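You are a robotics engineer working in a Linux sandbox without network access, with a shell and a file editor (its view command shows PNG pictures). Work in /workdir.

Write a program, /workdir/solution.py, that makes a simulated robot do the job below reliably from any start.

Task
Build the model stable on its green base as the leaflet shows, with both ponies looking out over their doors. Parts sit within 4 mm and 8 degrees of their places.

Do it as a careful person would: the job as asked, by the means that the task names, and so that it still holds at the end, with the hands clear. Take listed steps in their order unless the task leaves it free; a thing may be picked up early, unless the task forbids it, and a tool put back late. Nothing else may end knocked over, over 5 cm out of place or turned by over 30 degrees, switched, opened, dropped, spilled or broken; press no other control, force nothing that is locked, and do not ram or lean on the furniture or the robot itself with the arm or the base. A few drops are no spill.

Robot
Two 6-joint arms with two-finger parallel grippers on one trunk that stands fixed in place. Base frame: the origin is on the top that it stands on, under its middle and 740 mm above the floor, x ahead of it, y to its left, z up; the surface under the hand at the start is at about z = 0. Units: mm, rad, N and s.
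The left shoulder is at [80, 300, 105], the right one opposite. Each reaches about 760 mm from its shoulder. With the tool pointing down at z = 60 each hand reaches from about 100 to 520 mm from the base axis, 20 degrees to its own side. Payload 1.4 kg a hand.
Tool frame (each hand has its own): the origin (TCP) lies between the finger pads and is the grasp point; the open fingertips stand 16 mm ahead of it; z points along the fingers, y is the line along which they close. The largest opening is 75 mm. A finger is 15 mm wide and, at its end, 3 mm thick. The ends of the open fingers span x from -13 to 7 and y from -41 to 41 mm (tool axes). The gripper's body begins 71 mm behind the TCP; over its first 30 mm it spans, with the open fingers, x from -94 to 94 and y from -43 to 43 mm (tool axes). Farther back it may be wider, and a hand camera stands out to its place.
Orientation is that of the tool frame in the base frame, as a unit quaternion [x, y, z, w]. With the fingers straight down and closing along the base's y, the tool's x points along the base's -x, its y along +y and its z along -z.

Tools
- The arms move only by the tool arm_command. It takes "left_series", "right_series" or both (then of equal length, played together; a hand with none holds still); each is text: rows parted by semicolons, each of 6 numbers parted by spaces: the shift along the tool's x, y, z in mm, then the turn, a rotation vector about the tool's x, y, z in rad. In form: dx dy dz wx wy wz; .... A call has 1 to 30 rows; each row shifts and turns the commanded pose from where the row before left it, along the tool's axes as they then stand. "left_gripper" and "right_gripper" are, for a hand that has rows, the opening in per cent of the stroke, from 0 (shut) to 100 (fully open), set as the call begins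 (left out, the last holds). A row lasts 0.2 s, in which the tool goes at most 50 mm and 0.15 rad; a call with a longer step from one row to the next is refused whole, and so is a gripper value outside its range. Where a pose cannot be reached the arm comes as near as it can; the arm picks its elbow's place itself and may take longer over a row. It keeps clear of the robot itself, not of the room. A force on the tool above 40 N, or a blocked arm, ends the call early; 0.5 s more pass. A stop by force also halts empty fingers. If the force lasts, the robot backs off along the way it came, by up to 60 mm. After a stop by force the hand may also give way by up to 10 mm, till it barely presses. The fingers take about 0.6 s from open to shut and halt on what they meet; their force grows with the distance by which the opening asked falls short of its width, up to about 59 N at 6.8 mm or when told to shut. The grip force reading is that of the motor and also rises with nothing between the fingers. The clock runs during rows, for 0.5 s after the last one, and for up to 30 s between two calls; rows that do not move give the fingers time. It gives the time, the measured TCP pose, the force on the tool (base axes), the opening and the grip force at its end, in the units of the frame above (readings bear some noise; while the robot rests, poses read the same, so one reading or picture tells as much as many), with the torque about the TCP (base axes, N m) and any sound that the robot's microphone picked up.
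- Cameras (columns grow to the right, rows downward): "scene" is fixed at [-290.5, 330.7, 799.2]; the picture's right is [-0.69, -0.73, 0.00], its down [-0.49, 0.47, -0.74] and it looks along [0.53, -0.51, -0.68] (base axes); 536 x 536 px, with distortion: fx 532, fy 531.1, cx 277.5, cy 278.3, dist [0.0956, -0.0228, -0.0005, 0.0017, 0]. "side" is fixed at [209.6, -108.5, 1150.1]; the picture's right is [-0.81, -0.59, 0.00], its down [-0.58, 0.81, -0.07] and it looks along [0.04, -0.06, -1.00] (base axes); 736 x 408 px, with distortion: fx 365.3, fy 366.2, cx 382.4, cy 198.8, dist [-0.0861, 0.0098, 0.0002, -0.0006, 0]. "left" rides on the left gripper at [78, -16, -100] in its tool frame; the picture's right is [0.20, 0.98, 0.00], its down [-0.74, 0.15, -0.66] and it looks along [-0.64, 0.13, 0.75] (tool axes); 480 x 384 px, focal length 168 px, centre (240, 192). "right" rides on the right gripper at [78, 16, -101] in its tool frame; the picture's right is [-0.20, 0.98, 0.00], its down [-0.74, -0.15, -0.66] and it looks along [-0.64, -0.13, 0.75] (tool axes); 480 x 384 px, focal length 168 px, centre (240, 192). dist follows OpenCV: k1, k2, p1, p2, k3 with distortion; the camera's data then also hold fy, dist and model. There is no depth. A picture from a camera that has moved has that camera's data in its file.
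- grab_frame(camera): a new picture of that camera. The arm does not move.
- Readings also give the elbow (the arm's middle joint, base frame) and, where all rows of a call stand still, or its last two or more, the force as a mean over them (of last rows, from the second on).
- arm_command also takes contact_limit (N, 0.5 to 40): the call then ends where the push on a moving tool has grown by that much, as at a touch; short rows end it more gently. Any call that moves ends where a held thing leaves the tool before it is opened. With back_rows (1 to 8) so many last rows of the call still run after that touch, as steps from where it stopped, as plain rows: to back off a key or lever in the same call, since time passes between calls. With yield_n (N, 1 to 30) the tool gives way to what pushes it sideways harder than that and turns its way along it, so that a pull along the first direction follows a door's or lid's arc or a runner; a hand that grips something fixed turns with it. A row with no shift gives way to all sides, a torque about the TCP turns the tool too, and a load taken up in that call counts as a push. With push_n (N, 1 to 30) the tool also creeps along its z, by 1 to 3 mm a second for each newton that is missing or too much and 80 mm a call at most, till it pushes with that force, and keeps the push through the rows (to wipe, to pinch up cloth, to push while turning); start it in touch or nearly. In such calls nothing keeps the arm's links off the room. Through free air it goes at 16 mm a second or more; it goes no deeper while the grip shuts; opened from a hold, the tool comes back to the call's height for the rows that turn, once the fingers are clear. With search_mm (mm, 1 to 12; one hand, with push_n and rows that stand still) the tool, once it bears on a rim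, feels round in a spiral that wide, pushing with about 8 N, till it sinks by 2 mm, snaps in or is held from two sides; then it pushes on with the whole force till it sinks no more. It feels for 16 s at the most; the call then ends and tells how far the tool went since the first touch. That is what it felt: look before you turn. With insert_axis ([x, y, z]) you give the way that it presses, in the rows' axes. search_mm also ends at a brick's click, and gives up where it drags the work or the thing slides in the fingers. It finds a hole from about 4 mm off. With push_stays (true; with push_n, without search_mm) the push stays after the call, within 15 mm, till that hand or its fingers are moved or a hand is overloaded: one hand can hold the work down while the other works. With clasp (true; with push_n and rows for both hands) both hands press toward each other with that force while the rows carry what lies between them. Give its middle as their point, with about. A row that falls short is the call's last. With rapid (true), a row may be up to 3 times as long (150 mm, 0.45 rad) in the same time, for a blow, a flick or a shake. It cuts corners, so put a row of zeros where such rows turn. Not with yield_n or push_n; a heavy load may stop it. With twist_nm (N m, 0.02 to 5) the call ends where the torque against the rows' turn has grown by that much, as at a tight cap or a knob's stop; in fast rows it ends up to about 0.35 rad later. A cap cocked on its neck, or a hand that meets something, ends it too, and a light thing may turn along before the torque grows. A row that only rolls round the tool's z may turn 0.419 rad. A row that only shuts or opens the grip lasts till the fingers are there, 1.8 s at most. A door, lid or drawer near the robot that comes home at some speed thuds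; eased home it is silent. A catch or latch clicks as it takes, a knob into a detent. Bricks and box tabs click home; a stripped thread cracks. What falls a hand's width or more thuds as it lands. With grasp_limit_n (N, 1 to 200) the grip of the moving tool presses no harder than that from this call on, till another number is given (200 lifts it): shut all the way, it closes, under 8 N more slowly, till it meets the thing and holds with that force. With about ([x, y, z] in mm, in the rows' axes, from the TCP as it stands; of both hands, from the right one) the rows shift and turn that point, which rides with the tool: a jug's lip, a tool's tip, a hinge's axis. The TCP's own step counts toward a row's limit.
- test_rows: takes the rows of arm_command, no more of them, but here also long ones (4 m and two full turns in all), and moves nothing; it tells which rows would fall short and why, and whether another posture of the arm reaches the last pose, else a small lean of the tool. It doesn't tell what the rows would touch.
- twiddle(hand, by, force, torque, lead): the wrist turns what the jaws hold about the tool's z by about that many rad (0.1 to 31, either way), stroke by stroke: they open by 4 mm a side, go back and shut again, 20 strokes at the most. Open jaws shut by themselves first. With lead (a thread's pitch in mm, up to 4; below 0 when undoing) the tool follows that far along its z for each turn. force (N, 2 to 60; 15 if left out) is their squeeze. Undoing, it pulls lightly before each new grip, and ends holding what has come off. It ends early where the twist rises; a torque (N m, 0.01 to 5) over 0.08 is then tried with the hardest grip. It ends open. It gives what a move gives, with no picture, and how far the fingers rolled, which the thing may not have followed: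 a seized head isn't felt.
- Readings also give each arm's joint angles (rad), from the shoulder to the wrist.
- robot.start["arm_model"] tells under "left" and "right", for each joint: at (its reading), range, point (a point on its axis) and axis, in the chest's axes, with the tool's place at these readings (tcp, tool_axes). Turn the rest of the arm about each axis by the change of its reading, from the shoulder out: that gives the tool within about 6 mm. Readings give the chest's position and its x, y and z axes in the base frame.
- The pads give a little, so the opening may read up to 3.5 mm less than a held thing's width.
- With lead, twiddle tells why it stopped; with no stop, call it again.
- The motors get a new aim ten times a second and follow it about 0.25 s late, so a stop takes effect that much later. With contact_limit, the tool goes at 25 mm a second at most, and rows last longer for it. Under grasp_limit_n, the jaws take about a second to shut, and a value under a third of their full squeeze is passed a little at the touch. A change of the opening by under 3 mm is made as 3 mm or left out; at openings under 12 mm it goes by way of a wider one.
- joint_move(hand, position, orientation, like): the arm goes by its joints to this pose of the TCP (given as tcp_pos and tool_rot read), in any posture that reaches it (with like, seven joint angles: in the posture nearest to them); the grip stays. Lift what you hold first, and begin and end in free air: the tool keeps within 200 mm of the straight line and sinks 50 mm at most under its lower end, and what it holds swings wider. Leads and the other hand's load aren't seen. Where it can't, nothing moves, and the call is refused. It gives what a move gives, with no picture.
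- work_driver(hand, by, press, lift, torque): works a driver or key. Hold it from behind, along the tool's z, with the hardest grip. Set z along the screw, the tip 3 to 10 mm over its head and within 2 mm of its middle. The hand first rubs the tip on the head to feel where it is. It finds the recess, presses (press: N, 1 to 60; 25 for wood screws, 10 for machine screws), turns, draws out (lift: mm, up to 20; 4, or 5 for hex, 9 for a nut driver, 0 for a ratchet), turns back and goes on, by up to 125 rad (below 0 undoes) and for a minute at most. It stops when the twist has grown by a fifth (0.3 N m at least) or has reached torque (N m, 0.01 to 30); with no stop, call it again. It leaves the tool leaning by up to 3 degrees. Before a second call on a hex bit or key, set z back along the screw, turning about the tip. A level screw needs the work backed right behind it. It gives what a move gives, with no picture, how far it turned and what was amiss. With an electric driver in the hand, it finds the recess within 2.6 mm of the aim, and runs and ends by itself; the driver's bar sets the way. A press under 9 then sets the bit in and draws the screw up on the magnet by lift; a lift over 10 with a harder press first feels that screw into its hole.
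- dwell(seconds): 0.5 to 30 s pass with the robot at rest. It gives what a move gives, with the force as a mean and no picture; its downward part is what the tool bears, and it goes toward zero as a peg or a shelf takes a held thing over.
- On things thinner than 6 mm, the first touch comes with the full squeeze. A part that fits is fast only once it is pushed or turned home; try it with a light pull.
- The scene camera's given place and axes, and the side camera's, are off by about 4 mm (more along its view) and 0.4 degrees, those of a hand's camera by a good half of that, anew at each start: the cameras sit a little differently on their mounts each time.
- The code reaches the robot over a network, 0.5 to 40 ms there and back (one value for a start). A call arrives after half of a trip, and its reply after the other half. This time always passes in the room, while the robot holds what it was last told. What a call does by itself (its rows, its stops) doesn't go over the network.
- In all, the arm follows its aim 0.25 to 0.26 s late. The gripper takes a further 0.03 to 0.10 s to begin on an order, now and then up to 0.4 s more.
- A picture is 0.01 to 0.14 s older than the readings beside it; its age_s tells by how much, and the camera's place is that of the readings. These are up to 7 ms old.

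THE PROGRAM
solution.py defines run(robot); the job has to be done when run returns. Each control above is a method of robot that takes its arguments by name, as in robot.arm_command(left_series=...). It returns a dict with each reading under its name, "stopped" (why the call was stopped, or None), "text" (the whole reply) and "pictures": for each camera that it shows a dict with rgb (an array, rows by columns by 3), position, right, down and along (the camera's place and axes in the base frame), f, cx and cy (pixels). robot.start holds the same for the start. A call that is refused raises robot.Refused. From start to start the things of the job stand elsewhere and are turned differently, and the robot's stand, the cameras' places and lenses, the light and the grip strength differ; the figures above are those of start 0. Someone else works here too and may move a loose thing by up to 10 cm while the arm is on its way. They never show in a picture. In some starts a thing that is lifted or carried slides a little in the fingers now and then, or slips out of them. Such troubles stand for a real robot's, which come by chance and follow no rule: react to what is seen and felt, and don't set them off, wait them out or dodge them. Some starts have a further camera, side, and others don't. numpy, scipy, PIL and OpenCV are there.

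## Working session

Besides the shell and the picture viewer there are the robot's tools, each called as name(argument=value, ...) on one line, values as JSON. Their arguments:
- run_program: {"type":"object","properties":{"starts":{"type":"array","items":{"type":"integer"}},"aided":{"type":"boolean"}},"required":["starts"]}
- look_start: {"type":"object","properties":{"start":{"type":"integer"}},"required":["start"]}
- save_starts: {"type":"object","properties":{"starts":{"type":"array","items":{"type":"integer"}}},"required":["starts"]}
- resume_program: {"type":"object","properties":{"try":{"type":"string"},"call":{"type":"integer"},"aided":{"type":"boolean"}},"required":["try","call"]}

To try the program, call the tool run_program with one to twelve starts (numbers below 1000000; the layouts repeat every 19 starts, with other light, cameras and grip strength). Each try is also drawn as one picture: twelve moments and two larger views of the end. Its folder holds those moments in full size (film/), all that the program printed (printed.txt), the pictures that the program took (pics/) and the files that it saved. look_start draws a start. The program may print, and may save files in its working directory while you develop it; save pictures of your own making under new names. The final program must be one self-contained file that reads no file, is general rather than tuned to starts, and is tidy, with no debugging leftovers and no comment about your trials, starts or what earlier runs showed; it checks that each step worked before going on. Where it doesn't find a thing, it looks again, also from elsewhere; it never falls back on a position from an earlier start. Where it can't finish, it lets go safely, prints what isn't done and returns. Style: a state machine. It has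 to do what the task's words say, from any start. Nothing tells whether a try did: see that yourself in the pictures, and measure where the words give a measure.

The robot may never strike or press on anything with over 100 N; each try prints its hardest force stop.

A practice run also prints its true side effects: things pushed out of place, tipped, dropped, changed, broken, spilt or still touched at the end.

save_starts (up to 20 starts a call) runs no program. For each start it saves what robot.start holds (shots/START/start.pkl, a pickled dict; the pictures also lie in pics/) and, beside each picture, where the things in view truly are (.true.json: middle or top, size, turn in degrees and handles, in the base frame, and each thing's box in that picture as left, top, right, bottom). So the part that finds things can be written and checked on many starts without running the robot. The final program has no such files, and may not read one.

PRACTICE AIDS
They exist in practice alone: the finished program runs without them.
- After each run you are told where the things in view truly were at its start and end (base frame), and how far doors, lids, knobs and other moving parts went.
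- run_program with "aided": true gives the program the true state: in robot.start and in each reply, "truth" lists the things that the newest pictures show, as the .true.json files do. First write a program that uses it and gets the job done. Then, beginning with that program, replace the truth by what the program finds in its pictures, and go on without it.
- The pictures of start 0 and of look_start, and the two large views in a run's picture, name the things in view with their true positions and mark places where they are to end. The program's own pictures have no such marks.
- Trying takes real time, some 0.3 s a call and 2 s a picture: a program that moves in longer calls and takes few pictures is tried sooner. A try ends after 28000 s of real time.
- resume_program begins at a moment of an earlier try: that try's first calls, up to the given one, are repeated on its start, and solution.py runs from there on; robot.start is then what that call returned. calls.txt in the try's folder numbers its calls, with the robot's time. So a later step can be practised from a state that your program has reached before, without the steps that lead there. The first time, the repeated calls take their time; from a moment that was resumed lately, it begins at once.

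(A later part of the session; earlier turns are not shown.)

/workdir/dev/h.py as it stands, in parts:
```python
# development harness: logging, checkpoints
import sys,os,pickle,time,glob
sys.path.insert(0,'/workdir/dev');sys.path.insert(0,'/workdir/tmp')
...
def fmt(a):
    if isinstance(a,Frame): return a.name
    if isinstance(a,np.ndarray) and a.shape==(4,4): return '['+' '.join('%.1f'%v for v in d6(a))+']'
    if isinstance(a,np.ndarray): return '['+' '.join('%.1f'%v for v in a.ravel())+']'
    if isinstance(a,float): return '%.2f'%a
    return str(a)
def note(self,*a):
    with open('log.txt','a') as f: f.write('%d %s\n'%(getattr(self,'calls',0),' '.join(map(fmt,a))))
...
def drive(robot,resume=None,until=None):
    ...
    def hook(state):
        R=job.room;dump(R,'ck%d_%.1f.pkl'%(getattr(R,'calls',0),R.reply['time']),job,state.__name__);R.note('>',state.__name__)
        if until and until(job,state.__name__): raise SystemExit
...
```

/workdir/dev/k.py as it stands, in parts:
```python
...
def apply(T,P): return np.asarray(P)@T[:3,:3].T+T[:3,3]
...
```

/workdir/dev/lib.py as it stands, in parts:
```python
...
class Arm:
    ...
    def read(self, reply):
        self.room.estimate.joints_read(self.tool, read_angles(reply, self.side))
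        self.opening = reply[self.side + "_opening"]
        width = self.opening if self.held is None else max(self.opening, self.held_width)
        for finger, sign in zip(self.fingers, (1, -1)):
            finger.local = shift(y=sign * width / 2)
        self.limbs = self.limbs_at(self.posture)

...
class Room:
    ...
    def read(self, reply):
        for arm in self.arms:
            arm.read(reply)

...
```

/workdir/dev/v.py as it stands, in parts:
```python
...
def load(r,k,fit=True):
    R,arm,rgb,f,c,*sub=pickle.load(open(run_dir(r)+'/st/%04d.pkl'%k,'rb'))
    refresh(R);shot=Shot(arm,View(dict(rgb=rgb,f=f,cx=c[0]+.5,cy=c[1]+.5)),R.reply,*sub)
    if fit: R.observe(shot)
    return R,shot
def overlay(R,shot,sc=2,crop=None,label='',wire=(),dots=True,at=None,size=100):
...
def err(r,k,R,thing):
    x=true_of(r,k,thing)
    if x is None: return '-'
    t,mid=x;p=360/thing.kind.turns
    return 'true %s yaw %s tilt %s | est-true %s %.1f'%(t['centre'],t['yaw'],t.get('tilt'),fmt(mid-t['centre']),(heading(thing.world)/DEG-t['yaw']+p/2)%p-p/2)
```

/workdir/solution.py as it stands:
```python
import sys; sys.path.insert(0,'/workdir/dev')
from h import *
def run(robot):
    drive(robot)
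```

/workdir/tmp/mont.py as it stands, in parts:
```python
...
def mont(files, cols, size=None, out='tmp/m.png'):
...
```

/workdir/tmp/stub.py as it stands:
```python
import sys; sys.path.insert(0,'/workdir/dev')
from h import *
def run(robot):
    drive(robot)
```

```bash
cd /workdir; cat src/40_space.py src/50_arm.py
```

```text
# ---------------------------------------------------------------- free space

def beads(a, b, radius, count):
    """Balls (x, y, z, radius) along a line."""
    return np.column_stack([np.linspace(a, b, count), np.full(count, radius)])


def camera_mount(side):
    sign = SIDES[side]
    axes = np.array([(0.203 * sign, 0.979, 0), (-0.738, 0.153 * sign, -0.657), (-0.643, 0.133 * sign, 0.754)]).T
    return pose(Rotation.from_matrix(axes).as_matrix(), (78, -16 * sign, -100.5))


def finger_balls():
    """Balls that fill the finger on the side of +y, with its pad at y = 0."""
    balls = []
    for z in (14.5, 9, 3, -4, -12, -21, -31, -42, -54):
        front, back, inner, outer = (np.interp(-z, -FINGER[:, 0], FINGER[:, k]) for k in range(1, 5))
        radius = (outer - inner) / 2
        ends = (front + 1 - radius, inner + radius, z), (back + min(radius, 4), inner + radius, z)
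        balls.append(beads(*ends, radius, 2 + int((front - back) / (4 * radius + 2))))
    return np.vstack(balls + [beads((-2, 15, -66), (-80, 15, -66), 12, 5)])


def gripper_balls(side):
    """Balls that fill the gripper's body and the camera, in the tool's frame."""
    lens = camera_mount(side)[:3, 3] + (7, 0, -8)
    rails = [beads((x, -36, -86), (x, 36, -86), 15, 5) for x in (-5, -30, -55, -80)]
    return np.vstack(rails + [beads((-44, 0, -115), (-44, 0, -175), 38, 3), beads((-10, 0, -135), lens, 10, 7),
                              [(*lens, 21)]])


FULL_OPENING = 75.0
FINGER_BALLS = finger_balls()
GRIPPER_BALLS = {side: gripper_balls(side) for side in SIDES}
LINK_BALLS = {1: beads((0, 0, 130), (0, 0, UPPER_ARM), 45, 4), 2: beads((-60, 0, 50), FOREARM, 42, 5),
              3: beads((0, 0, WRIST), (-65, 0, WRIST), 40, 3)}


def outline_balls(shape):
    """Points on the edges of a shape's solids."""
    points = []
    for T, half in shape.solids:
        for k, signs in itertools.product(range(3), itertools.product((-1, 1), repeat=2)):
            ends = np.array([np.insert(signs, k, end) for end in (-1, 1)]) * half
            points.append(beads(*apply(T, ends), 0, 2 + int(half[k] / 7)))
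    return np.vstack(points)


def moved_balls(T, balls):
    return np.column_stack([apply(T, balls[:, :3]), balls[:, 3]])


def hand_balls(side, opening):
    finger = FINGER_BALLS + (0, opening / 2, 0, 0)
    return np.vstack([finger, finger * (1, -1, 1, 1), GRIPPER_BALLS[side]])


def own_gap(tool, q, hand):
    """How far the hand is from where the robot keeps it off its own upper arm and shoulder."""
    if q[2] < 1.9:
        return np.inf
    frames = links(np.array([0, 0, SHOULDERS[tool.side][2]]), tool.read_angles(q))
    balls = moved_balls(frames[6], hand)
    along = apply(inverse(frames[1]), balls[:, :3])
    along[:, 2] -= np.clip(along[:, 2], 0, UPPER_ARM)
    foot = np.maximum(abs(balls[:, :3]) - (38, 100, 54), 0)
    return np.min(np.minimum(norm(along, axis=1) - 49, norm(foot, axis=1) - 5) - balls[:, 3])


TABLE_SOLID = shift(z=-500), (3000, 3000, 500)
LIMBS = {link: Shape().box(low, high, "unknown").done() for link, low, high in (
    (1, (-42, -42, 0), (42, 42, UPPER_ARM + 42)), (2, (-100, -42, 0), (0, 42, FOREARM[2] + 40)),
    (3, (-95, -40, 0), (40, 40, WRIST + 40)), (6, (-100, -50, -190), (18, 50, -64)))}


def trunk_shape():
    """The robot's mast with its foot, and the shoulders on their plates."""
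    shape = Shape().box((-46, -46, 0), (46, 46, 75), "unknown").box((-30, -25, 75), (25, 25, 650), "unknown")
    for x, y, z in SHOULDERS.values():
        shape.box((x - 40, y - 40, 0), (x + 40, y + 40, z), "unknown")
        shape.box((x - 40, y - 100, 0), (x + 40, y + 100, 5), "unknown")
    return shape.done()


class Space:
    """Boxes to keep clear of."""

    def __init__(self, solids):
        self.solids = solids
        backs = np.array([inverse(T) for T, _ in solids], np.float32)
        self.turns = backs[:, :3, :3].transpose(1, 0, 2).reshape(-1, 3)
        self.shifts = backs[:, :3, 3].T[:, :, None]
        self.halves = np.array([half for _, half in solids], np.float32).T[:, :, None]

    def with_solids(self, solids):
        return Space(self.solids + solids)

    def gaps(self, balls):
        """How far each ball is from the nearest box."""
        local = (self.turns @ balls[:, :3].T.astype(np.float32)).reshape(3, -1, len(balls)) + self.shifts
        beyond = abs(local) - self.halves
        outside = np.sqrt(np.sum(np.maximum(beyond, 0) ** 2, 0)) + np.minimum(beyond.max(0), 0)
        return outside.min(0) - balls[:, 3]

    def gap(self, balls):
        return float(self.gaps(balls).min())

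    def arm_gaps(self, tool, q, hand):
        """The gaps of an arm in this posture, beginning with those of the balls that ride with the tool. The wrist
        also has to stay ahead of the first joint's axis."""
        frames = links(tool.shoulder, q)
        balls = [moved_balls(frames[6], hand)] + [moved_balls(frames[k], LINK_BALLS[k]) for k in LINK_BALLS]
        wrist_ahead = apply(inverse(frames[0]), frames[4][:3, 3])[0]
        return np.r_[self.gaps(np.vstack(balls)), 2 * own_gap(tool, q, hand), wrist_ahead - 20]

    def arm_gap(self, tool, q, hand):
        return float(self.arm_gaps(tool, q, hand).min())


def way_out(tool, T, hand, space, leeway=0.0):
    """The nearest pose clear of everything that the hand can go to in a straight line without turning, or None.
    With some mm of leeway it may pass closer to things."""
    level = np.cross(T[:3, 1], UP)
    ways = np.array([UP, -T[:3, 2], UP + level, UP - level, level, -level])
    ways, least = list(ways / norm(ways, axis=1, keepdims=True)), None
    for length in range(0, 150, 10):
        for way in ways.copy():
            there = pose(p=length * way) @ T
            q = solve(tool.shoulder, there, 0.03 - 0.01 * leeway)
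            gap = -np.inf if q is None else space.arm_gap(tool, q, hand) + leeway
            least = min(gap - 0.7, 4) - leeway if least is None else least
            if gap > 14:
                return there
            if not gap > least:
                ways = [other for other in ways if other is not way]
    return None


JOINT_REACH = np.array([500.0, 500.0, 450.0, 340.0, 280.0, 130.0])


def joint_distance(a, b):
    return norm((a - b) * JOINT_REACH, axis=-1)


def find_way(start, goal, gap, random, margin=25.0):
    """Postures that lead from start to goal with gap(q) above a margin, which may narrow near the ends; or None."""
    ends = [(q, min(margin, gap(q) - 2)) for q in (start, goal)]

    def spare(q):
        return gap(q) - min([margin] + [least + 0.08 * joint_distance(q, end) for end, least in ends])

    def advance(a, b):
        """The farthest posture toward b that can be reached from a, and whether that is b."""
        length, gone, reached = joint_distance(a, b), 0.0, a
        while True:
            q = a + (b - a) * min(gone / max(length, 1e-9), 1)
            room = spare(q)
            if room < 0:
                return reached, False
            if gone >= length:
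                return b, True
            reached, gone = q, gone + max(6.0, 0.8 * room)

    def grow(tree, target):
        nearest = min(tree, key=lambda way: joint_distance(way[-1], target))
        reached, arrived = advance(nearest[-1], target)
        if arrived or joint_distance(reached, nearest[-1]) > 10:
            tree.append(nearest + [reached])
        return arrived

    def shorten(way):
        for _ in range(25 * (len(way) > 2)):
            i, j = sorted(random.choice(len(way) - 1, 2, replace=False))
            a, b = (way[k] + (way[k + 1] - way[k]) * random.random() for k in (i, j))
            if advance(a, b)[1]:
                way = way[:i + 1] + [a, b] + way[j + 1:]
        return way

    if advance(start, goal)[1]:
        return [start, goal]
    trees = [[start]], [[goal]]
    for turn in range(400):
        mine, other = trees[turn % 2], trees[1 - turn % 2]
        middle = start + (goal - start) * random.random() + np.array([0, -0.15, -0.15, 0, 0, 0])
        target = np.clip(middle + random.normal(size=6) * min(0.15 + turn / 300, 0.7), JOINT_LOW + 0.05, JOINT_HIGH - 0.05)
        grow(mine, target)
        if grow(other, mine[-1][-1]):
            return shorten(trees[0][-1] + trees[1][-1][-2::-1])
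    return None
# ---------------------------------------------------------------- driving an arm

class Trouble(Exception):
    """A step did not work out."""


class NoWay(Trouble):
    """A hand cannot get somewhere, and has not moved."""


RELEASE = 4.0  # How far each finger opens to let go.
EMPTY = 1.2  # Shut fingers with a smaller opening hold nothing.


def read_pose(reply, side):
    return pose(Rotation.from_quat(reply[side + "_tool_rot"]).as_matrix(), reply[side + "_tcp_pos"])


def read_angles(reply, side):
    angles, sign = reply[side + "_joint angles"], -SIDES[side]
    return np.array([sign * angles[0], angles[1], angles[3], angles[4], sign * (angles[5] - np.pi / 2), sign * angles[6]])


class Arm:
    """One arm with its gripper and camera. Goals are true poses; it allows for the readings' errors and for friction."""
    STICK = 0.002
    STIFFNESS = np.array([80, 80, 80, 10, 10, 10]) * 1e3

    def __init__(self, room, side, reply):
        self.room, self.side, estimate = room, side, room.estimate
        self.tool = estimate.add(Tool(side), Tool.SPREAD)
        self.camera = estimate.add(Frame("camera", self.tool, camera_mount(side)), (2, 2, 3, 0.005, 0.005, 0.005))
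        self.fingers = [estimate.add(Frame("finger", self.tool, np.eye(4), finger_shape(sign)), np.zeros(6))
                        for sign in (1, -1)]
        self.rest = self.station(200, 200, 15, 60)
        self.limbs = self.parked_limbs = self.limbs_at(solve(self.tool.shoulder, self.rest))
        self.friction, self.bias = np.array([5.0, 7.0, 6.0, 9.0, 9.0, 8.0]) * 1e-3, np.zeros(6)
        self.commanded, self.command = read_pose(reply, side), read_angles(reply, side)
        self.opening, self.shut, self.held, self.held_width = FULL_OPENING, False, None, 0.0
        self.read(reply)

    def read(self, reply):
        self.room.estimate.joints_read(self.tool, read_angles(reply, self.side))
        self.opening = reply[self.side + "_opening"]
        width = self.opening if self.held is None else max(self.opening, self.held_width)
        for finger, sign in zip(self.fingers, (1, -1)):
            finger.local = shift(y=sign * width / 2)
        self.limbs = self.limbs_at(self.posture)

    def limbs_at(self, posture):
        frames = links(self.tool.shoulder, posture)
        return [Frame("limb", None, frames[k], shape) for k, shape in LIMBS.items()]

    @property
    def posture(self):
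        return self.tool.true_angles(self.tool.angles)

    def balls(self, loaded=True):
        """The balls that ride with the tool."""
        balls = hand_balls(self.side, self.opening)
        if self.held is not None and loaded:
            balls = np.vstack([balls, moved_balls(self.held.local, outline_balls(self.held.shape))])
        return balls

    def send(self, commands, **options):
        """Commands these joint angles, one row each (more where a step is too long). Tells whether all rows ran."""
        poses = [forward(SHOULDERS[self.side], q) for q in commands]
        poses = [T for A, B in zip([self.commanded] + poses, poses) for T in line(A, B, 48, 0.145)]
        for first in range(0, len(poses), 30):
            batch = poses[first:first + 30]
            rows = [untwist(inverse(A) @ B) for A, B in zip([self.commanded] + batch, batch)]
            series = ";".join(" ".join(f"{value:.6f}" for value in row) for row in rows)
            reply = self.room.call("arm_command", **{self.side + "_series": series}, **options)
            self.commanded, self.command = batch[-1], commands[-1]
            whole = not reply["stopped"] and "out of reach" not in reply["text"]
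            if not whole:
                self.commanded, self.command = read_pose(reply, self.side), self.tool.angles
            if self.held and self.opening < EMPTY:
                raise Trouble(f"the {self.held.name} slipped out of the fingers")
            if not whole:
                return False
        return True

    def follow(self, postures, free=True):
        """Moves through these true postures, leading each joint by its friction. Free moves teach that friction."""
        reached, command = self.tool.angles.copy(), self.command.copy()
        direction, commands = np.zeros(6), []
        for posture in postures:
            goal = self.tool.read_angles(posture)
            moves = abs(goal - reached) > self.STICK
            direction[moves], reached[moves] = np.sign(goal - reached)[moves], goal[moves]
            command = np.where(direction == 0, command, reached + self.bias + direction * self.friction)
            commands.append(np.clip(command, JOINT_LOW + 0.005, JOINT_HIGH - 0.005))
        whole = self.send(commands)
        if free and not whole and joint_distance(self.posture, postures[-1]) > 12:
            raise Trouble(f"the {self.side} hand was stopped on its way")
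        if free and whole:
            short = np.clip(reached - self.tool.angles, -0.012, 0.012) * abs(direction)
            self.bias = np.clip(self.bias + 0.35 * short, -0.03, 0.03)
            self.friction = np.clip(self.friction + 0.12 * short * direction, 0.002, 0.025)

    def postures(self, poses):
        postures = [solve(self.tool.shoulder, T) for T in poses]
        if any(q is None for q in postures):
            raise NoWay(f"the {self.side} hand cannot reach that")
        return postures

    def slide(self, *goals, step=12.0, start=None, free=True):
        """Moves in straight lines through these poses, by this many mm a row; from start, to keep up a push."""
        corners = [self.tool.world if start is None else start, *goals]
        poses = [T for A, B in itertools.pairwise(corners) for T in line(A, B, step, step / 200)]
        self.follow(self.postures(poses), free)

    def pressing(self, T, point, force):
        """The goal to give so that the hand, if it is stopped at a pose, presses with a force at a point."""
        q = self.postures([T])[0]
        torques = np.r_[force, np.cross(point, force)] @ joint_motions(self.tool.shoulder, q)
        return forward(self.tool.shoulder, np.clip(q + torques / self.STIFFNESS, JOINT_LOW + 0.01, JOINT_HIGH - 0.01))

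    def release(self):
        """Takes the strain off whatever the fingers hold, and opens them a little."""
        width = self.held_width if self.held else self.opening + 1
        self.send([self.tool.angles + self.bias])
        self.held = None
        self.grip(min(width + 2 * RELEASE, FULL_OPENING))

    def withdraw(self):
        """Leaves a tight spot in a straight line."""
        space, hand = self.room.space(self, self.held), self.balls()
        ways = (way_out(self.tool, self.tool.world, hand, space, leeway) for leeway in (0, 1, 2.5, 4))
        there = next((way for way in ways if way is not None), self.tool.world)
        if apart(there, self.tool.world)[0] > 1:
            self.slide(there, step=8)

    def travel(self, goal):
        """Moves to a pose by a way that keeps clear of everything."""
        self.withdraw()
        space, hand = self.room.space(self, self.held), self.balls()
        way = None
        for margin in (30.0, 20.0, 12.0):
            way = way or find_way(self.posture, self.postures([goal])[0],
                                  lambda q: space.arm_gap(self.tool, q, hand), self.room.estimate.random, margin)
        if way is None:
            raise NoWay(f"the {self.side} hand finds no way")
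        lengths = np.r_[0, np.cumsum(joint_distance(np.array(way[1:]), np.array(way[:-1])) + 1e-6)]
        gone, postures = 0.0, []
        while gone < lengths[-1]:
            q = np.array([np.interp(gone, lengths, column) for column in np.transpose(way)])
            postures.append(q)
            gone += np.clip(min(0.7 * space.arm_gap(self.tool, q, hand), 10 + 0.6 * gone,
                                10 + 0.4 * (lengths[-1] - gone)), 8, 45)
        self.follow(postures[1:] + [way[-1]])

    def grip(self, width, **options):
        """Sets the fingers to this opening, or shuts them."""
        self.shut = not width
        self.send([self.command] * 3, **{self.side + "_gripper": 100 * width / FULL_OPENING}, **options)

    def look(self, subject=None, doubt=0.0):
        """Takes a picture and fits what is known to it."""
        shot = self.room.shoot(self, subject, doubt)
        self.room.observe(shot)
        return shot

    def station(self, reach, height, tilt, bearing):
        """A pose of the hand at a bearing from its shoulder, in degrees outward."""
        return (shift(*SHOULDERS[self.side][:2]) @ rot_z(bearing * DEG * SIDES[self.side]) @ shift(reach, 0, height)
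                @ rot_y(np.pi - tilt * DEG))

    def park(self):
        if apart(self.rest, self.tool.world)[0] > 30:
            self.travel(self.rest)

    def viewpoints(self, point):
        """Poses well above the parts from which the camera has a good view of a point, the best first."""
        way, found, given = point - self.tool.shoulder, [], []
        space, hand = self.room.space(self, self.held), self.balls()
        for turn, tilt, height, back in itertools.product((0, -0.5, 0.5), (0, 12, 24, 36, 48), (160, 190, 230, 280),
                                                          (-30, 0, 30, 60, 100, 150, 220)):
            T = flat(*point[:2], np.arctan2(way[1], way[0]) + turn, height) @ shift(-back) @ rot_y(np.pi - tilt * DEG)
            q, seen = solve(self.tool.shoulder, T, 0.08), apply(inverse(T @ self.camera.local), point)
            if q is not None and seen[2] > 50:
                found.append((norm(seen) / 100 + ((seen[1] / seen[2] + 0.35) / 0.4) ** 2 + abs(turn), T, q))
        for _, T, q in sorted(found, key=lambda entry: entry[0]):
            if (all(apart(T, other)[0] > 50 for other in given) and space.arm_gap(self.tool, q, hand) > 25
                    and own_gap(self.tool, q, hand) > 25):
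                given.append(T)
                yield T
```

```bash
cd /workdir; python - <<'E'
s=open('dev/h.py').read()
s=s.replace("R.note('>',state.__name__)","R.note('>',state.__name__,'cpu %.0f rss %d t %.0f'%(time.process_time(),resource.getrusage(resource.RUSAGE_SELF).ru_maxrss/1024,R.reply['time']))")
s=s.replace("import sys,os,pickle,time,glob","import sys,os,pickle,time,glob,resource")
open('dev/h.py','w').write(s)
E
python build.py; cat build.py; cat tmp/sum.py; ls tmp | tr '\n' ' '; du -sh runs; df -h /workdir | tail -1
```

```text
import glob,re,sys
parts=[open(f).read().strip('\n') for f in sorted(glob.glob('/workdir/src/[0-9]*.py'))]
text='\n\n\n'.join(parts)+'\n'
open('/workdir/dev/lib.py','w').write(text)
final=''.join(l for l in text.splitlines(True) if not re.match(r'\s*(self\.|self\.room\.|room\.|arm\.room\.)note\(',l))
assert 'note(' not in final
compile(final,'solution.py','exec')
open('/workdir/tmp/final.py','w').write(final)
if 'final' in sys.argv: open('/workdir/solution.py','w').write(final)
if 'stub' in sys.argv: open('/workdir/solution.py','w').write(open('/workdir/tmp/stub.py').read())
import sys,glob,re,collections
for d in sorted(glob.glob('/workdir/runs/%s*'%sys.argv[1])):
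    L=open(d+'/log.txt').read().split('\n');cur='';out=[]
    for l in L:
        w=l.split()
        if len(w)<2: continue
        if w[1]=='=====': cur=w[2][:4]+'@'+w[0]
        if w[1] in('RETRY','STICKS','TRACK','UNFITTED','STOP','ASIDE','SEEK','TROUBLE','CRASH') or (w[1]=='SOUND' and 'thud' in l):
            out.append((cur,w[1][:5] if w[1] not in('TROUBLE','CRASH','SOUND') else w[0]+' '+' '.join(w[1:])[:70]))
    s='';last=None
    for (c,e),g in __import__('itertools').groupby(out):
        n=len(list(g));s+=(' | '+c+':' if c!=last else '')+' '+e+('x%d'%n if n>1 else '');last=c
    print(d.split('/')[-1],L[-2].split()[0],s[:int(sys.argv[2]) if len(sys.argv)>2 else 700])
allfake.sh c2.pkl c2.py c3.py c4.py cams.pkl carve.pkl carve.py cb.py e1.pkl f1.py f2.py f3.py f4.py fa.txt fake0.txt fake1.txt fake10.txt fake11.txt fake12.txt fake13.txt fake14.txt fake16.txt fake17.txt fake18.txt fake2.txt fake3.txt fake4.txt fake5.txt fake6.txt fake7.txt fake8.txt fake9.txt fakejob0.pkl fakejob11.pkl fakejob16.pkl fakejob18.pkl fakejob2.pkl fakejob4.pkl fakejob7.pkl fakejob9.pkl fb.txt final.py g1.py g2.py holds.pkl k0.py k1.py land.py layouts.json lf.py m1.png m1.py m2.png mk.py mont.py o1.txt o2.txt p1.py p2.py p3.py p4.py rect.py room0.pkl room1.pkl room10.pkl room11.pkl room12.pkl room13.pkl room14.pkl room16.pkl room17.pkl room18.pkl room2.pkl room3.pkl room4.pkl room5.pkl room6.pkl room7.pkl room8.pkl room9.pkl s1.py s2.py s3.py s4.py s5.py s6.py selfhit.pkl show.py slips.py src_030 src_031 stub.py sum.py sv.py t.py v1.py why.py zoom.py 5.8G	runs
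/dev/vda        252G  7.4G   74G  10% /
```

run_program(starts=[232,234,235,242], aided=true)

```text
start 232: the program ran to its end; ended at 1154 s after 767 calls; force stops 0; side effects: none; picture: runs/035_start232/film.png
truly, at the start (base frame, mm): stable base middle [282.0, -316.0, 8.0], turned 13.0 degrees; grooved post middle [377.0, 129.0, 64.0], turned -91.0 degrees; grooved post middle [376.0, 81.0, 64.0], turned -91.0 degrees; grooved post middle [375.0, 33.0, 64.0], turned -91.0 degrees; grooved post middle [375.0, -15.0, 64.0], turned -91.0 degrees; grooved post middle [374.0, -63.0, 64.0], turned -91.0 degrees; grooved post middle [373.0, -111.0, 64.0], turned -91.0 degrees; red wall middle [176.0, 81.0, 55.0], turned 22.0 degrees; red wall middle [190.0, 45.0, 55.0], turned 22.0 degrees; red wall middle [205.0, 9.0, 55.0], turned 22.0 degrees; red wall middle [220.0, -27.0, 55.0], turned 22.0 degrees; stall divider middle [234.0, -63.0, 55.0], turned 22.0 degrees; green half door middle [249.0, -99.0, 33.0], turned 22.0 degrees; green half door middle [264.0, -135.0, 33.0], turned 22.0 degrees; brown pony middle [128.0, -533.0, 39.0], turned -57.0 degrees; grey pony middle [189.0, -669.0, 39.0], turned -105.0 degrees
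truly, at the end (base frame, mm): stable base middle [353.0, -357.0, 8.0], turned 41.0 degrees; grooved post middle [218.0, -369.0, 63.0], turned -139.0 degrees; grooved post middle [300.0, -297.0, 63.0], turned -139.0 degrees; grooved post middle [290.0, -452.0, 63.0], turned 131.0 degrees; grooved post middle [373.0, -380.0, 63.0], turned 131.0 degrees; grooved post middle [383.0, -224.0, 63.0], turned -139.0 degrees; grooved post middle [456.0, -306.0, 63.0], turned -138.0 degrees; red wall middle [259.0, -333.0, 66.0], turned 42.0 degrees; red wall middle [254.0, -411.0, 66.0], turned -49.0 degrees; red wall middle [341.0, -260.0, 66.0], turned 41.0 degrees; red wall middle [419.0, -266.0, 66.0], turned -49.0 degrees; stall divider middle [337.0, -338.0, 66.0], turned -49.0 degrees; green half door middle [331.0, -416.0, 44.0], turned 41.0 degrees; green half door middle [414.0, -343.0, 44.0], turned 41.0 degrees; brown pony middle [299.0, -378.0, 51.0], turned -49.0 degrees; grey pony middle [382.0, -306.0, 51.0], turned -49.0 degrees
The stable is built.

start 234: the program ran to its end; ended at 1872 s after 1399 calls; force stops 0; side effects: none; picture: runs/035_start234/film.png
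truly, at the start (base frame, mm): stable base middle [291.0, -253.0, 8.0], turned -89.0 degrees; grooved post middle [407.0, 237.0, 64.0], turned -80.0 degrees; grooved post middle [415.0, 189.0, 64.0], turned -80.0 degrees; grooved post middle [423.0, 142.0, 64.0], turned -80.0 degrees; grooved post middle [431.0, 95.0, 64.0], turned -80.0 degrees; grooved post middle [439.0, 47.0, 64.0], turned -80.0 degrees; grooved post middle [447.0, 0.0, 64.0], turned -80.0 degrees; red wall middle [260.0, 180.0, 55.0], turned -3.0 degrees; red wall middle [258.0, 141.0, 55.0], turned -3.0 degrees; red wall middle [255.0, 102.0, 55.0], turned -3.0 degrees; red wall middle [253.0, 63.0, 55.0], turned -3.0 degrees; stall divider middle [251.0, 24.0, 55.0], turned -3.0 degrees; green half door middle [249.0, -15.0, 33.0], turned -3.0 degrees; green half door middle [246.0, -54.0, 33.0], turned -3.0 degrees; brown pony middle [190.0, -448.0, 39.0], turned -78.0 degrees; grey pony middle [301.0, -583.0, 39.0], turned 142.0 degrees
truly, at the end (base frame, mm): stable base middle [296.0, -275.0, 8.0], turned -138.0 degrees; grooved post middle [195.0, -327.0, 63.0], turned -138.0 degrees; grooved post middle [276.0, -253.0, 63.0], turned 132.0 degrees; grooved post middle [269.0, -408.0, 63.0], turned -138.0 degrees; grooved post middle [351.0, -334.0, 63.0], turned -138.0 degrees; grooved post middle [357.0, -178.0, 63.0], turned -138.0 degrees; grooved post middle [432.0, -259.0, 63.0], turned -138.0 degrees; red wall middle [232.0, -368.0, 66.0], turned -48.0 degrees; red wall middle [310.0, -370.0, 66.0], turned 43.0 degrees; red wall middle [391.0, -296.0, 66.0], turned 42.0 degrees; red wall middle [395.0, -219.0, 66.0], turned -47.0 degrees; stall divider middle [314.0,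 -294.0, 66.0], turned -47.0 degrees; green half door middle [236.0, -290.0, 44.0], turned 42.0 degrees; green half door middle [317.0, -215.0, 44.0], turned 42.0 degrees; brown pony middle [350.0, -252.0, 51.0], turned 132.0 degrees; grey pony middle [270.0, -326.0, 51.0], turned 132.0 degrees
Not in place: vane (there is no place for the vane).

start 235: the program ran to its end; ended at 1627 s after 1046 calls; force stops 0; side effects: none; picture: runs/035_start235/film.png
truly, at the start (base frame, mm): stable base middle [412.0, -298.0, 8.0], turned -92.0 degrees; grooved post middle [370.0, 211.0, 64.0], turned -94.0 degrees; grooved post middle [367.0, 164.0, 64.0], turned -94.0 degrees; grooved post middle [363.0, 116.0, 64.0], turned -94.0 degrees; grooved post middle [360.0, 68.0, 64.0], turned -94.0 degrees; grooved post middle [356.0, 20.0, 64.0], turned -94.0 degrees; grooved post middle [352.0, -28.0, 64.0], turned -94.0 degrees; red wall middle [140.0, 69.0, 55.0], turned 23.0 degrees; red wall middle [155.0, 33.0, 55.0], turned 23.0 degrees; red wall middle [170.0, -3.0, 55.0], turned 23.0 degrees; red wall middle [185.0, -39.0, 55.0], turned 23.0 degrees; stall divider middle [200.0, -75.0, 55.0], turned 23.0 degrees; green half door middle [215.0, -111.0, 33.0], turned 23.0 degrees; green half door middle [230.0, -147.0, 33.0], turned 23.0 degrees; brown pony middle [249.0, -415.0, 39.0], turned -117.0 degrees; grey pony middle [217.0, -259.0, 39.0], turned -43.0 degrees
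truly, at the end (base frame, mm): stable base middle [389.0, -345.0, 8.0], turned -55.0 degrees; grooved post middle [302.0, -271.0, 63.0], turned -145.0 degrees; grooved post middle [364.0, -361.0, 63.0], turned -146.0 degrees; grooved post middle [393.0, -208.0, 63.0], turned -146.0 degrees; grooved post middle [454.0, -299.0, 63.0], turned -145.0 degrees; grooved post middle [426.0, -452.0, 63.0], turned -146.0 degrees; grooved post middle [517.0, -390.0, 63.0], turned 125.0 degrees; red wall middle [348.0, -239.0, 66.0], turned 35.0 degrees; red wall middle [423.0, -253.0, 66.0], turned -56.0 degrees; red wall middle [485.0, -344.0, 66.0], turned -55.0 degrees; red wall middle [471.0, -421.0, 66.0], turned 34.0 degrees; stall divider middle [409.0, -330.0, 66.0], turned 35.0 degrees; green half door middle [333.0, -316.0, 44.0], turned -55.0 degrees; green half door middle [395.0, -406.0, 44.0], turned -55.0 degrees; brown pony middle [374.0, -288.0, 51.0], turned -145.0 degrees; grey pony middle [436.0, -379.0, 51.0], turned -145.0 degrees
The stable is built.

start 242: the program ran to its end; ended at 1365 s after 1005 calls; force stops 0; side effects: none; picture: runs/035_start242/film.png
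truly, at the start (base frame, mm): stable base middle [349.0, 221.0, 8.0], turned -170.0 degrees; grooved post middle [402.0, 660.0, 64.0], turned -88.0 degrees; grooved post middle [404.0, 612.0, 64.0], turned -88.0 degrees; grooved post middle [406.0, 564.0, 64.0], turned -88.0 degrees; grooved post middle [407.0, 516.0, 64.0], turned -88.0 degrees; grooved post middle [409.0, 468.0, 64.0], turned -88.0 degrees; grooved post middle [411.0, 429.0, 64.0], turned -88.0 degrees; red wall middle [206.0, 686.0, 55.0], turned 22.0 degrees; red wall middle [221.0, 650.0, 55.0], turned 22.0 degrees; red wall middle [235.0, 614.0, 55.0], turned 22.0 degrees; red wall middle [250.0, 578.0, 55.0], turned 22.0 degrees; stall divider middle [264.0, 541.0, 55.0], turned 22.0 degrees; green half door middle [279.0, 505.0, 33.0], turned 22.0 degrees; green half door middle [293.0, 469.0, 33.0], turned 22.0 degrees; brown pony middle [173.0, -130.0, 39.0], turned 126.0 degrees; grey pony middle [158.0, -22.0, 39.0], turned -179.0 degrees
truly, at the end (base frame, mm): stable base middle [291.0, 168.0, 8.0], turned -168.0 degrees; grooved post middle [177.0, 173.0, 63.0], turned -168.0 degrees; grooved post middle [285.0, 197.0, 63.0], turned -168.0 degrees; grooved post middle [200.0, 66.0, 63.0], turned 102.0 degrees; grooved post middle [308.0, 90.0, 63.0], turned 102.0 degrees; grooved post middle [392.0, 221.0, 63.0], turned -168.0 degrees; grooved post middle [416.0, 113.0, 63.0], turned 102.0 degrees; red wall middle [189.0, 119.0, 66.0], turned -78.0 degrees; red wall middle [255.0, 78.0, 66.0], turned 12.0 degrees; stall divider middle [296.0, 143.0, 66.0], turned -78.0 degrees; green half door middle [231.0, 186.0, 44.0], turned 12.0 degrees; green half door middle [339.0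, 209.0, 44.0], turned 12.0 degrees; brown pony middle [349.0, 161.0, 51.0], turned 103.0 degrees; grey pony middle [242.0, 136.0, 51.0], turned 102.0 degrees; toy trough middle [222.0, 226.0, 22.0], turned 13.0 degrees; stable roof middle [296.0, 142.0, 151.0], turned 12.0 degrees
The stable is built.
```

```bash
cd /workdir; ls runs/035_start232 | head; python tmp/sum.py 035 1500; for s in 232 234 235 242; do grep -h " > " runs/035_start$s/log.txt | sed -n '2p;3p;$p'; grep -h "rehearse" runs/035_start$s/log.txt; done
```

```text
calls.txt
ck0_0.0.pkl
ck101_197.1.pkl
ck119_221.3.pkl
ck120_221.3.pkl
ck122_227.2.pkl
ck135_240.9.pkl
ck169_284.5.pkl
ck170_284.5.pkl
ck172_289.5.pkl
035_start232 767  | grey@88: TRACKx2 | brow@122: TRACKx2 RETRYx2 | post@172: TRACK | post@239: TRACK | post@273: TRACK | wall@562: TRACK
035_start234 1399  | trou@56: TRACK RETRY | brow@100: TRACK | post@166: TRACK | post@272: TRACK | post@313: TRACK | wall@466: TRACK | wall@559: TRACK | door@692: TRACKx2 STICK TRACK STICKx4 RETRYx2 STICKx3 RETRY STICKx3 RETRY STICKx3 RETRY STICKx3 RETRY 858 TROUBLE the door does not go in ASIDE | roof@986: TRACK | vane@1028: TRACK STICKx3 RETRY STICKx3 RETRY STICKx3 RETRY STICKx3 RETRY STICKx3 RETRY STICKx3 RETRY 1147 TROUBLE the vane does not go in STICKx3 RETRY STICKx3 RETRY STICKx3 RETRY STICKx3 RETRY STICKx3 RETRY STICKx3 RETRY 1255 TROUBLE the vane does not go in ASIDE STICK TRACK STICKx2 RETRY STICKx3 RETRY STICKx3 RETRY STICKx3 RETRY STICKx3 RETRY STICKx3 RETRY 1385 TROUBLE the vane does not go in TRACK 1388 TROUBLE there is no place for the vane 1390 TROUBLE there is no place for the vane 1392 TROUBLE there is no place for the vane 1394 TROUBLE there is no place for the vane 1396 TROUBLE there is no place for the vane 1398 SOUND heard: thud
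035_start235 1046  | : 33 TROUBLE not found: roof 63 TROUBLE not found: roof | grey@146: TRACK | brow@185: TRACKx2 | post@219: RETRY | post@265: RETRY STICKx3 RETRYx5 360 TROUBLE the post does not go in RETRYx6 425 TROUBLE the post does not go in ASIDE
035_start242 1005  | brow@89: TRACK | grey@124: SEEK | post@162: TRACK | post@294: TRACK | post@326: TRACK | roof@688: RETRYx6 790 TROUBLE the roof does not go in ASIDE | roof@811: RETRYx3 | vane@893: TRACK STICKx3 RETRYx5
33 > arrange cpu 40 rss 429 t 61
54 > choose cpu 66 rss 429 t 138
767 > report cpu 224 rss 429 t 1154
35 rehearse [354.6 -355.1 0.0 -0.0 0.0 41.1] 54.48
35 rehearse [380.2 -352.9 0.0 -0.0 0.0 45.5] 56.44
35 rehearse [381.1 -367.7 0.0 -0.0 0.0 34.0] 56.36
33 > arrange cpu 41 rss 428 t 61
54 > choose cpu 89 rss 428 t 148
1399 > report cpu 369 rss 428 t 1872
35 rehearse [312.0 -259.6 0.0 0.0 0.0 -131.9] 69.71
35 rehearse [293.7 -274.8 0.0 0.0 0.0 -137.8] 68.77
35 rehearse [339.3 -244.9 0.0 0.0 0.0 -124.2] 72.06
33 > recover cpu 40 rss 433 t 61
33 > survey cpu 40 rss 433 t 61
1046 > report cpu 304 rss 433 t 1627
95 rehearse [394.1 -349.6 0.0 -0.0 -0.0 -53.4] 75.77
95 rehearse [404.4 -375.9 0.0 -0.0 -0.0 -59.1] 79.11
95 rehearse [404.6 -350.3 0.0 -0.0 -0.0 -65.4] 174.47
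33 > arrange cpu 38 rss 427 t 65
54 > choose cpu 66 rss 427 t 144
1005 > report cpu 272 rss 427 t 1365
35 rehearse [300.7 188.9 -0.0 -0.0 -0.0 -162.3] 56.99
35 rehearse [323.8 196.9 -0.0 -0.0 -0.0 -156.5] 58.24
35 rehearse [291.5 167.3 -0.0 -0.0 -0.0 -167.7] 55.02
```

```bash
cd /workdir
grep -n "random" src/30_vision.py | head; awk '$1>=1026 && $1<=1075' runs/035_start234/log.txt | cut -c1-170
```

```text
149:def match_outline(view, shape, seen, others, root, random):
172:            steps = width * random.normal(size=(400, root.shape[1])) * random.random((400, 1))
173:            tries = np.vstack([best, best[random.integers(len(best), size=400)] + steps])
266:        self.random = np.random.default_rng(0)
366:            moved = self.random.normal(size=(400, best.shape[1])) * (self.random.random((400, best.shape[1])) < 0.6)
367:            tries = np.vstack([best, best[self.random.integers(len(best), size=400)] + width * moved])
1026 refit roof 0.89 0.90
1026 left roof [0.0 0.1 -0.5 -0.2 0.2 -0.1] 173 159
1026 > choose cpu 316 rss 428 t 1551
1026 > plan cpu 316 rss 428 t 1551
1028 refit post rack 0.94 0.94
1028 inspect vane 20 15 183 177
1028 ===== vane [0.0 0.0] right True [32.6 0.0 38.1 166.9 -0.0 -67.4] 2.94
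1028 > pick cpu 317 rss 428 t 1557
1033 take vane [-0.9 -0.1 0.4 0.1 -0.4 0.1] 38 30 126 118
1035 take vane [-1.8 -1.7 -0.1 -0.0 -0.3 -0.2] 29 25 96 91
1037 take vane [-0.1 0.1 1.8 0.3 -0.2 -0.1] 29 26 80 73
1039 opening 4.5
1041 TRACK vane 0.08 [-5.8 0.0 -2.5 0.0 5.4 0.0]
1041 in hand vane [1.6 -0.0 1.1 0.2 -5.0 -0.2] 35 31 opening 4.5
1041 > place cpu 317 rss 428 t 1571
1041 set
1041 signs [0.0 0.0]
1044 refit vane 0.83 0.81
1044 hold [30.7 -0.3 41.8 -169.4 0.2 59.9] 30 29 151 136
1046 hover [0.8 -2.8 8.6 -2.8] [-0.1 0.4 0.0] top 8.6
1048 hover [0.1 1.1 3.4 1.1] [-0.1 -0.0 -0.4] top 3.4
1050 hover [0.6 0.3 4.2 0.3] [-0.1 -0.3 0.0] top 4.2
1052 dip [-0.7 0.2 -2.5 0.2] [0.6 0.6 -0.1] top -2.5
1054 lower [-2.7 0.7 -2.7 0.7] [2.3 2.3 0.2] top -2.7
1054 STICKS
1057 lower [-3.9 4.2 -2.5 4.2] [2.7 2.3 -0.3] top -2.5
1057 STICKS
1060 lower [-3.2 3.5 -2.6 3.5] [2.6 2.2 -0.2] top -2.6
1060 STICKS
1061 RETRY
1063 refit vane 0.83 0.80
1063 hold [30.9 -0.3 41.6 -169.4 0.1 59.9] 30 29 161 149
1065 hover [-0.9 1.7 7.9 1.7] [0.5 0.4 -0.0] top 7.9
1067 hover [-0.4 0.6 5.8 0.6] [0.2 0.2 -0.0] top 5.8
1069 dip [0.1 0.1 -2.6 0.1] [0.4 0.4 -0.0] top -2.6
1071 lower [-1.0 0.4 -2.6 0.4] [2.3 2.0 0.3] top -2.6
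1071 STICKS
1074 lower [-1.8 3.0 -2.6 3.0] [2.5 2.1 0.1] top -2.6
1074 STICKS
```

```bash
cd /workdir; cat dev/v.py; cat r; cat tmp/mont.py
```

```text
# offline viewing of saved looks
import sys,os
os.environ.setdefault('OPENBLAS_NUM_THREADS','1')
sys.path.insert(0,'/workdir/dev');sys.path.insert(0,'/workdir/tmp')
from h import *
from mont import mont
Room.note=lambda s,*a:print(*map(fmt,a))
def run_dir(r): return r if '/' in str(r) else sorted(glob.glob('/workdir/runs/%s*'%r))[0]
def looks(r): return sorted(int(os.path.basename(f)[:4]) for f in glob.glob(run_dir(r)+'/st/*.pkl'))
def load(r,k,fit=True):
    R,arm,rgb,f,c,*sub=pickle.load(open(run_dir(r)+'/st/%04d.pkl'%k,'rb'))
    refresh(R);shot=Shot(arm,View(dict(rgb=rgb,f=f,cx=c[0]+.5,cy=c[1]+.5)),R.reply,*sub)
    if fit: R.observe(shot)
    return R,shot
def overlay(R,shot,sc=2,crop=None,label='',wire=(),dots=True,at=None,size=100):
    arm,view=shot.arm,shot.view;R.read(shot.reply)
    if at is not None:
        u,v=view.project(apply(inverse(arm.camera.world),at));w,h=(size,size) if np.isscalar(size) else size
        crop=(int(np.clip(u-w/2,0,480-w)),int(np.clip(v-h/2,0,384-h)),w,h)
    x,y,w,h=crop or (0,0,480,270)
    im=cv2.resize(view.rgb[y:y+h,x:x+w,::-1].astype('u1'),None,fx=sc,fy=sc,interpolation=cv2.INTER_CUBIC)
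    P=lambda uv:tuple(np.round(((uv-(x,y)+.5)*sc-.5)*8).astype(int).tolist())
    if dots:
      edges=R.estimate.expected_edges(view,arm.camera,R.known()+arm.fingers,[R.table,arm.limbs[-1]]+R.robot_parts(arm))
      if len(edges.item):
        edges.scan(2);off,q=edges.locate(np.zeros(len(edges.item)),1.5)
        for uv,o,g in zip(view.project(edges.points),off,q):
            cv2.circle(im,P(uv),7,(255,0,255) if abs(o)<1 and g>.25 else (255,255,0),-1,cv2.LINE_AA,3)
    for f in wire:
        E=apply(inverse(arm.camera.world)@f.world,f.shape.edges)
        for a,b in E[(E[:,:,2]>10).all(1)]: cv2.line(im,P(view.project(a)),P(view.project(b)),(0,0,255),1,cv2.LINE_AA,3)
    cv2.putText(im,str(label),(5,20),0,.6,(255,0,0),2);return im
def kind(R,k): return [t for t in R.things if t.kind.name==k]
def rectify(shot,T,x0,x1,z0,z1,sc=6,grid=10,label=''):
    """picture on the x-z plane of T"""
    X,Z=np.meshgrid(np.arange(x0,x1,1/sc),np.arange(z1,z0,-1/sc))
    uv=shot.view.project(apply(inverse(shot.arm.camera.world)@T,np.dstack([X,0*X,Z]))).astype('f4')
    im=cv2.remap(shot.view.rgb[...,::-1].astype('u1'),uv,None,cv2.INTER_CUBIC).copy()
    for x in range(int(np.ceil(x0/grid))*grid,x1,grid):
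        for z in range(int(np.ceil(z0/grid))*grid,z1,grid): cv2.drawMarker(im,(int((x-x0)*sc),int((z1-z)*sc)),(255,0,0),0,5)
        cv2.putText(im,str(x),(int((x-x0)*sc)-8,im.shape[0]-3),0,.35,(255,0,0))
    for z in range(int(np.ceil(z0/grid))*grid,z1,grid): cv2.putText(im,str(z),(0,int((z1-z)*sc)+3),0,.35,(255,0,0))
    cv2.putText(im,str(label),(25,15),0,.5,(0,0,255),1);return im
import functools
@functools.cache
def raw(r,k):
    R,arm,rgb,f,c=pickle.load(open(run_dir(r)+'/st/%04d.pkl'%k,'rb'))[:5]
    return arm.side,R.reply,View(dict(rgb=rgb,f=f,cx=c[0]+.5,cy=c[1]+.5))
def replay(R,r,ks):
    for k in ks:
        side,reply,view=raw(r,k);R.reply=reply;shot=Shot(R.arms[side=='right'],view,reply);R.observe(shot);shot.k=k
        yield shot
def fit_score(R,shot,thing):
    arm=shot.arm;known=R.known()+arm.fingers
    e=R.estimate.expected_edges(shot.view,arm.camera,known,[R.table,arm.limbs[-1]]);e.scan(3);off,q=e.locate(np.zeros(len(e.item)),2.5)
    m=(e.item==known.index(thing));return np.array([(np.clip(2*q[m],0,1)*np.exp(-off[m]**2/.5)).sum(),m.sum()])
@functools.cache
def truths(r):
    out={};f=open(run_dir(r)+'/truth.pkl','rb')
    try:
        while True: k,t=pickle.load(f);out[k]=t['things'] if isinstance(t,dict) else t
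    except EOFError: return out
NAMES={'stable base':('base',8),'grooved post':('post',58.5),'red wall':('wall',50),'stall divider':('divider',50),'green half door':('door',28),'brown pony':('brown pony',39),'grey pony':('grey pony',39),'toy trough':('trough',10),'stable roof':('roof',35)}
def true_of(r,k,thing):
    c=[t for t in truths(r).get(k,[]) if NAMES.get(t['name'],(t['name'],0))[0]==thing.name]
    if not c: return None
    mid=apply(thing.world,(5.5*('pony' in thing.name),0,NAMES.get(c[0]['name'],(0,0))[1]));t=min(c,key=lambda t:norm(t['centre']-mid))
    return t,mid
def err(r,k,R,thing):
    x=true_of(r,k,thing)
    if x is None: return '-'
    t,mid=x;p=360/thing.kind.turns
    return 'true %s yaw %s tilt %s | est-true %s %.1f'%(t['centre'],t['yaw'],t.get('tilt'),fmt(mid-t['centre']),(heading(thing.world)/DEG-t['yaw']+p/2)%p-p/2)
#!/bin/bash
cd /workdir; rm -f tmp/m.png; PYTHONPATH=/workdir/dev:/workdir/tmp:$PYTHONPATH OPENBLAS_NUM_THREADS=1 python "$@"
import cv2, numpy as np, sys, os
def mont(files, cols, size=None, out='tmp/m.png'):
    ims=[]
    for f in files:
        im=cv2.imread(f) if isinstance(f,str) else f
        if im is None: im=np.zeros((10,10,3),np.uint8)
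        if size:
            s=min(size[0]/im.shape[1], size[1]/im.shape[0])
            im=cv2.resize(im,None,fx=s,fy=s,interpolation=cv2.INTER_AREA if s<1 else cv2.INTER_CUBIC)
        ims.append(im)
    W=max(i.shape[1] for i in ims);H=max(i.shape[0] for i in ims)
    rows=(len(ims)+cols-1)//cols
    M=np.zeros((rows*H,cols*W,3),np.uint8)
    for k,i in enumerate(ims):
        r,c=divmod(k,cols); M[r*H:r*H+i.shape[0],c*W:c*W+i.shape[1]]=i
    cv2.imwrite(out,M)
```

```bash
cd /workdir; cat > tmp/a.py <<'E'
from v import *
r='035_start234'
ims=[]
for k in (1028,1037,1041,1044,1050,1052,1054,1057,1060):
    R,shot=load(r,k);t=R.vane
    ims.append(overlay(R,shot,4,label=k,at=apply(t.world,(0,0,25)),size=(110,100),dots=k in(1041,1044,1052)))
    print(k,err(r,k,R,t),err(r,k,R,R.roof), fmt(R.reply['right_wrist_force']))
mont(ims,3)
E
./r tmp/a.py
```

```text
1028 - - [-3.3, -3.1, -2.4]
1037 - - [1.7, 0.6, 0.8]
1041 - - [0.2, -0.4, -2.6]
1044 - - [0.4, -0.1, 0.4]
1050 - - [-1.2, 0.3, -2.4]
1052 - - [-1.1, 0.9, -1.6]
1054 - - [-1.2, -0.2, 8.1]
1057 - - [-0.7, -0.4, 6.6]
1060 - - [-1.1, -0.7, 6.6]
```

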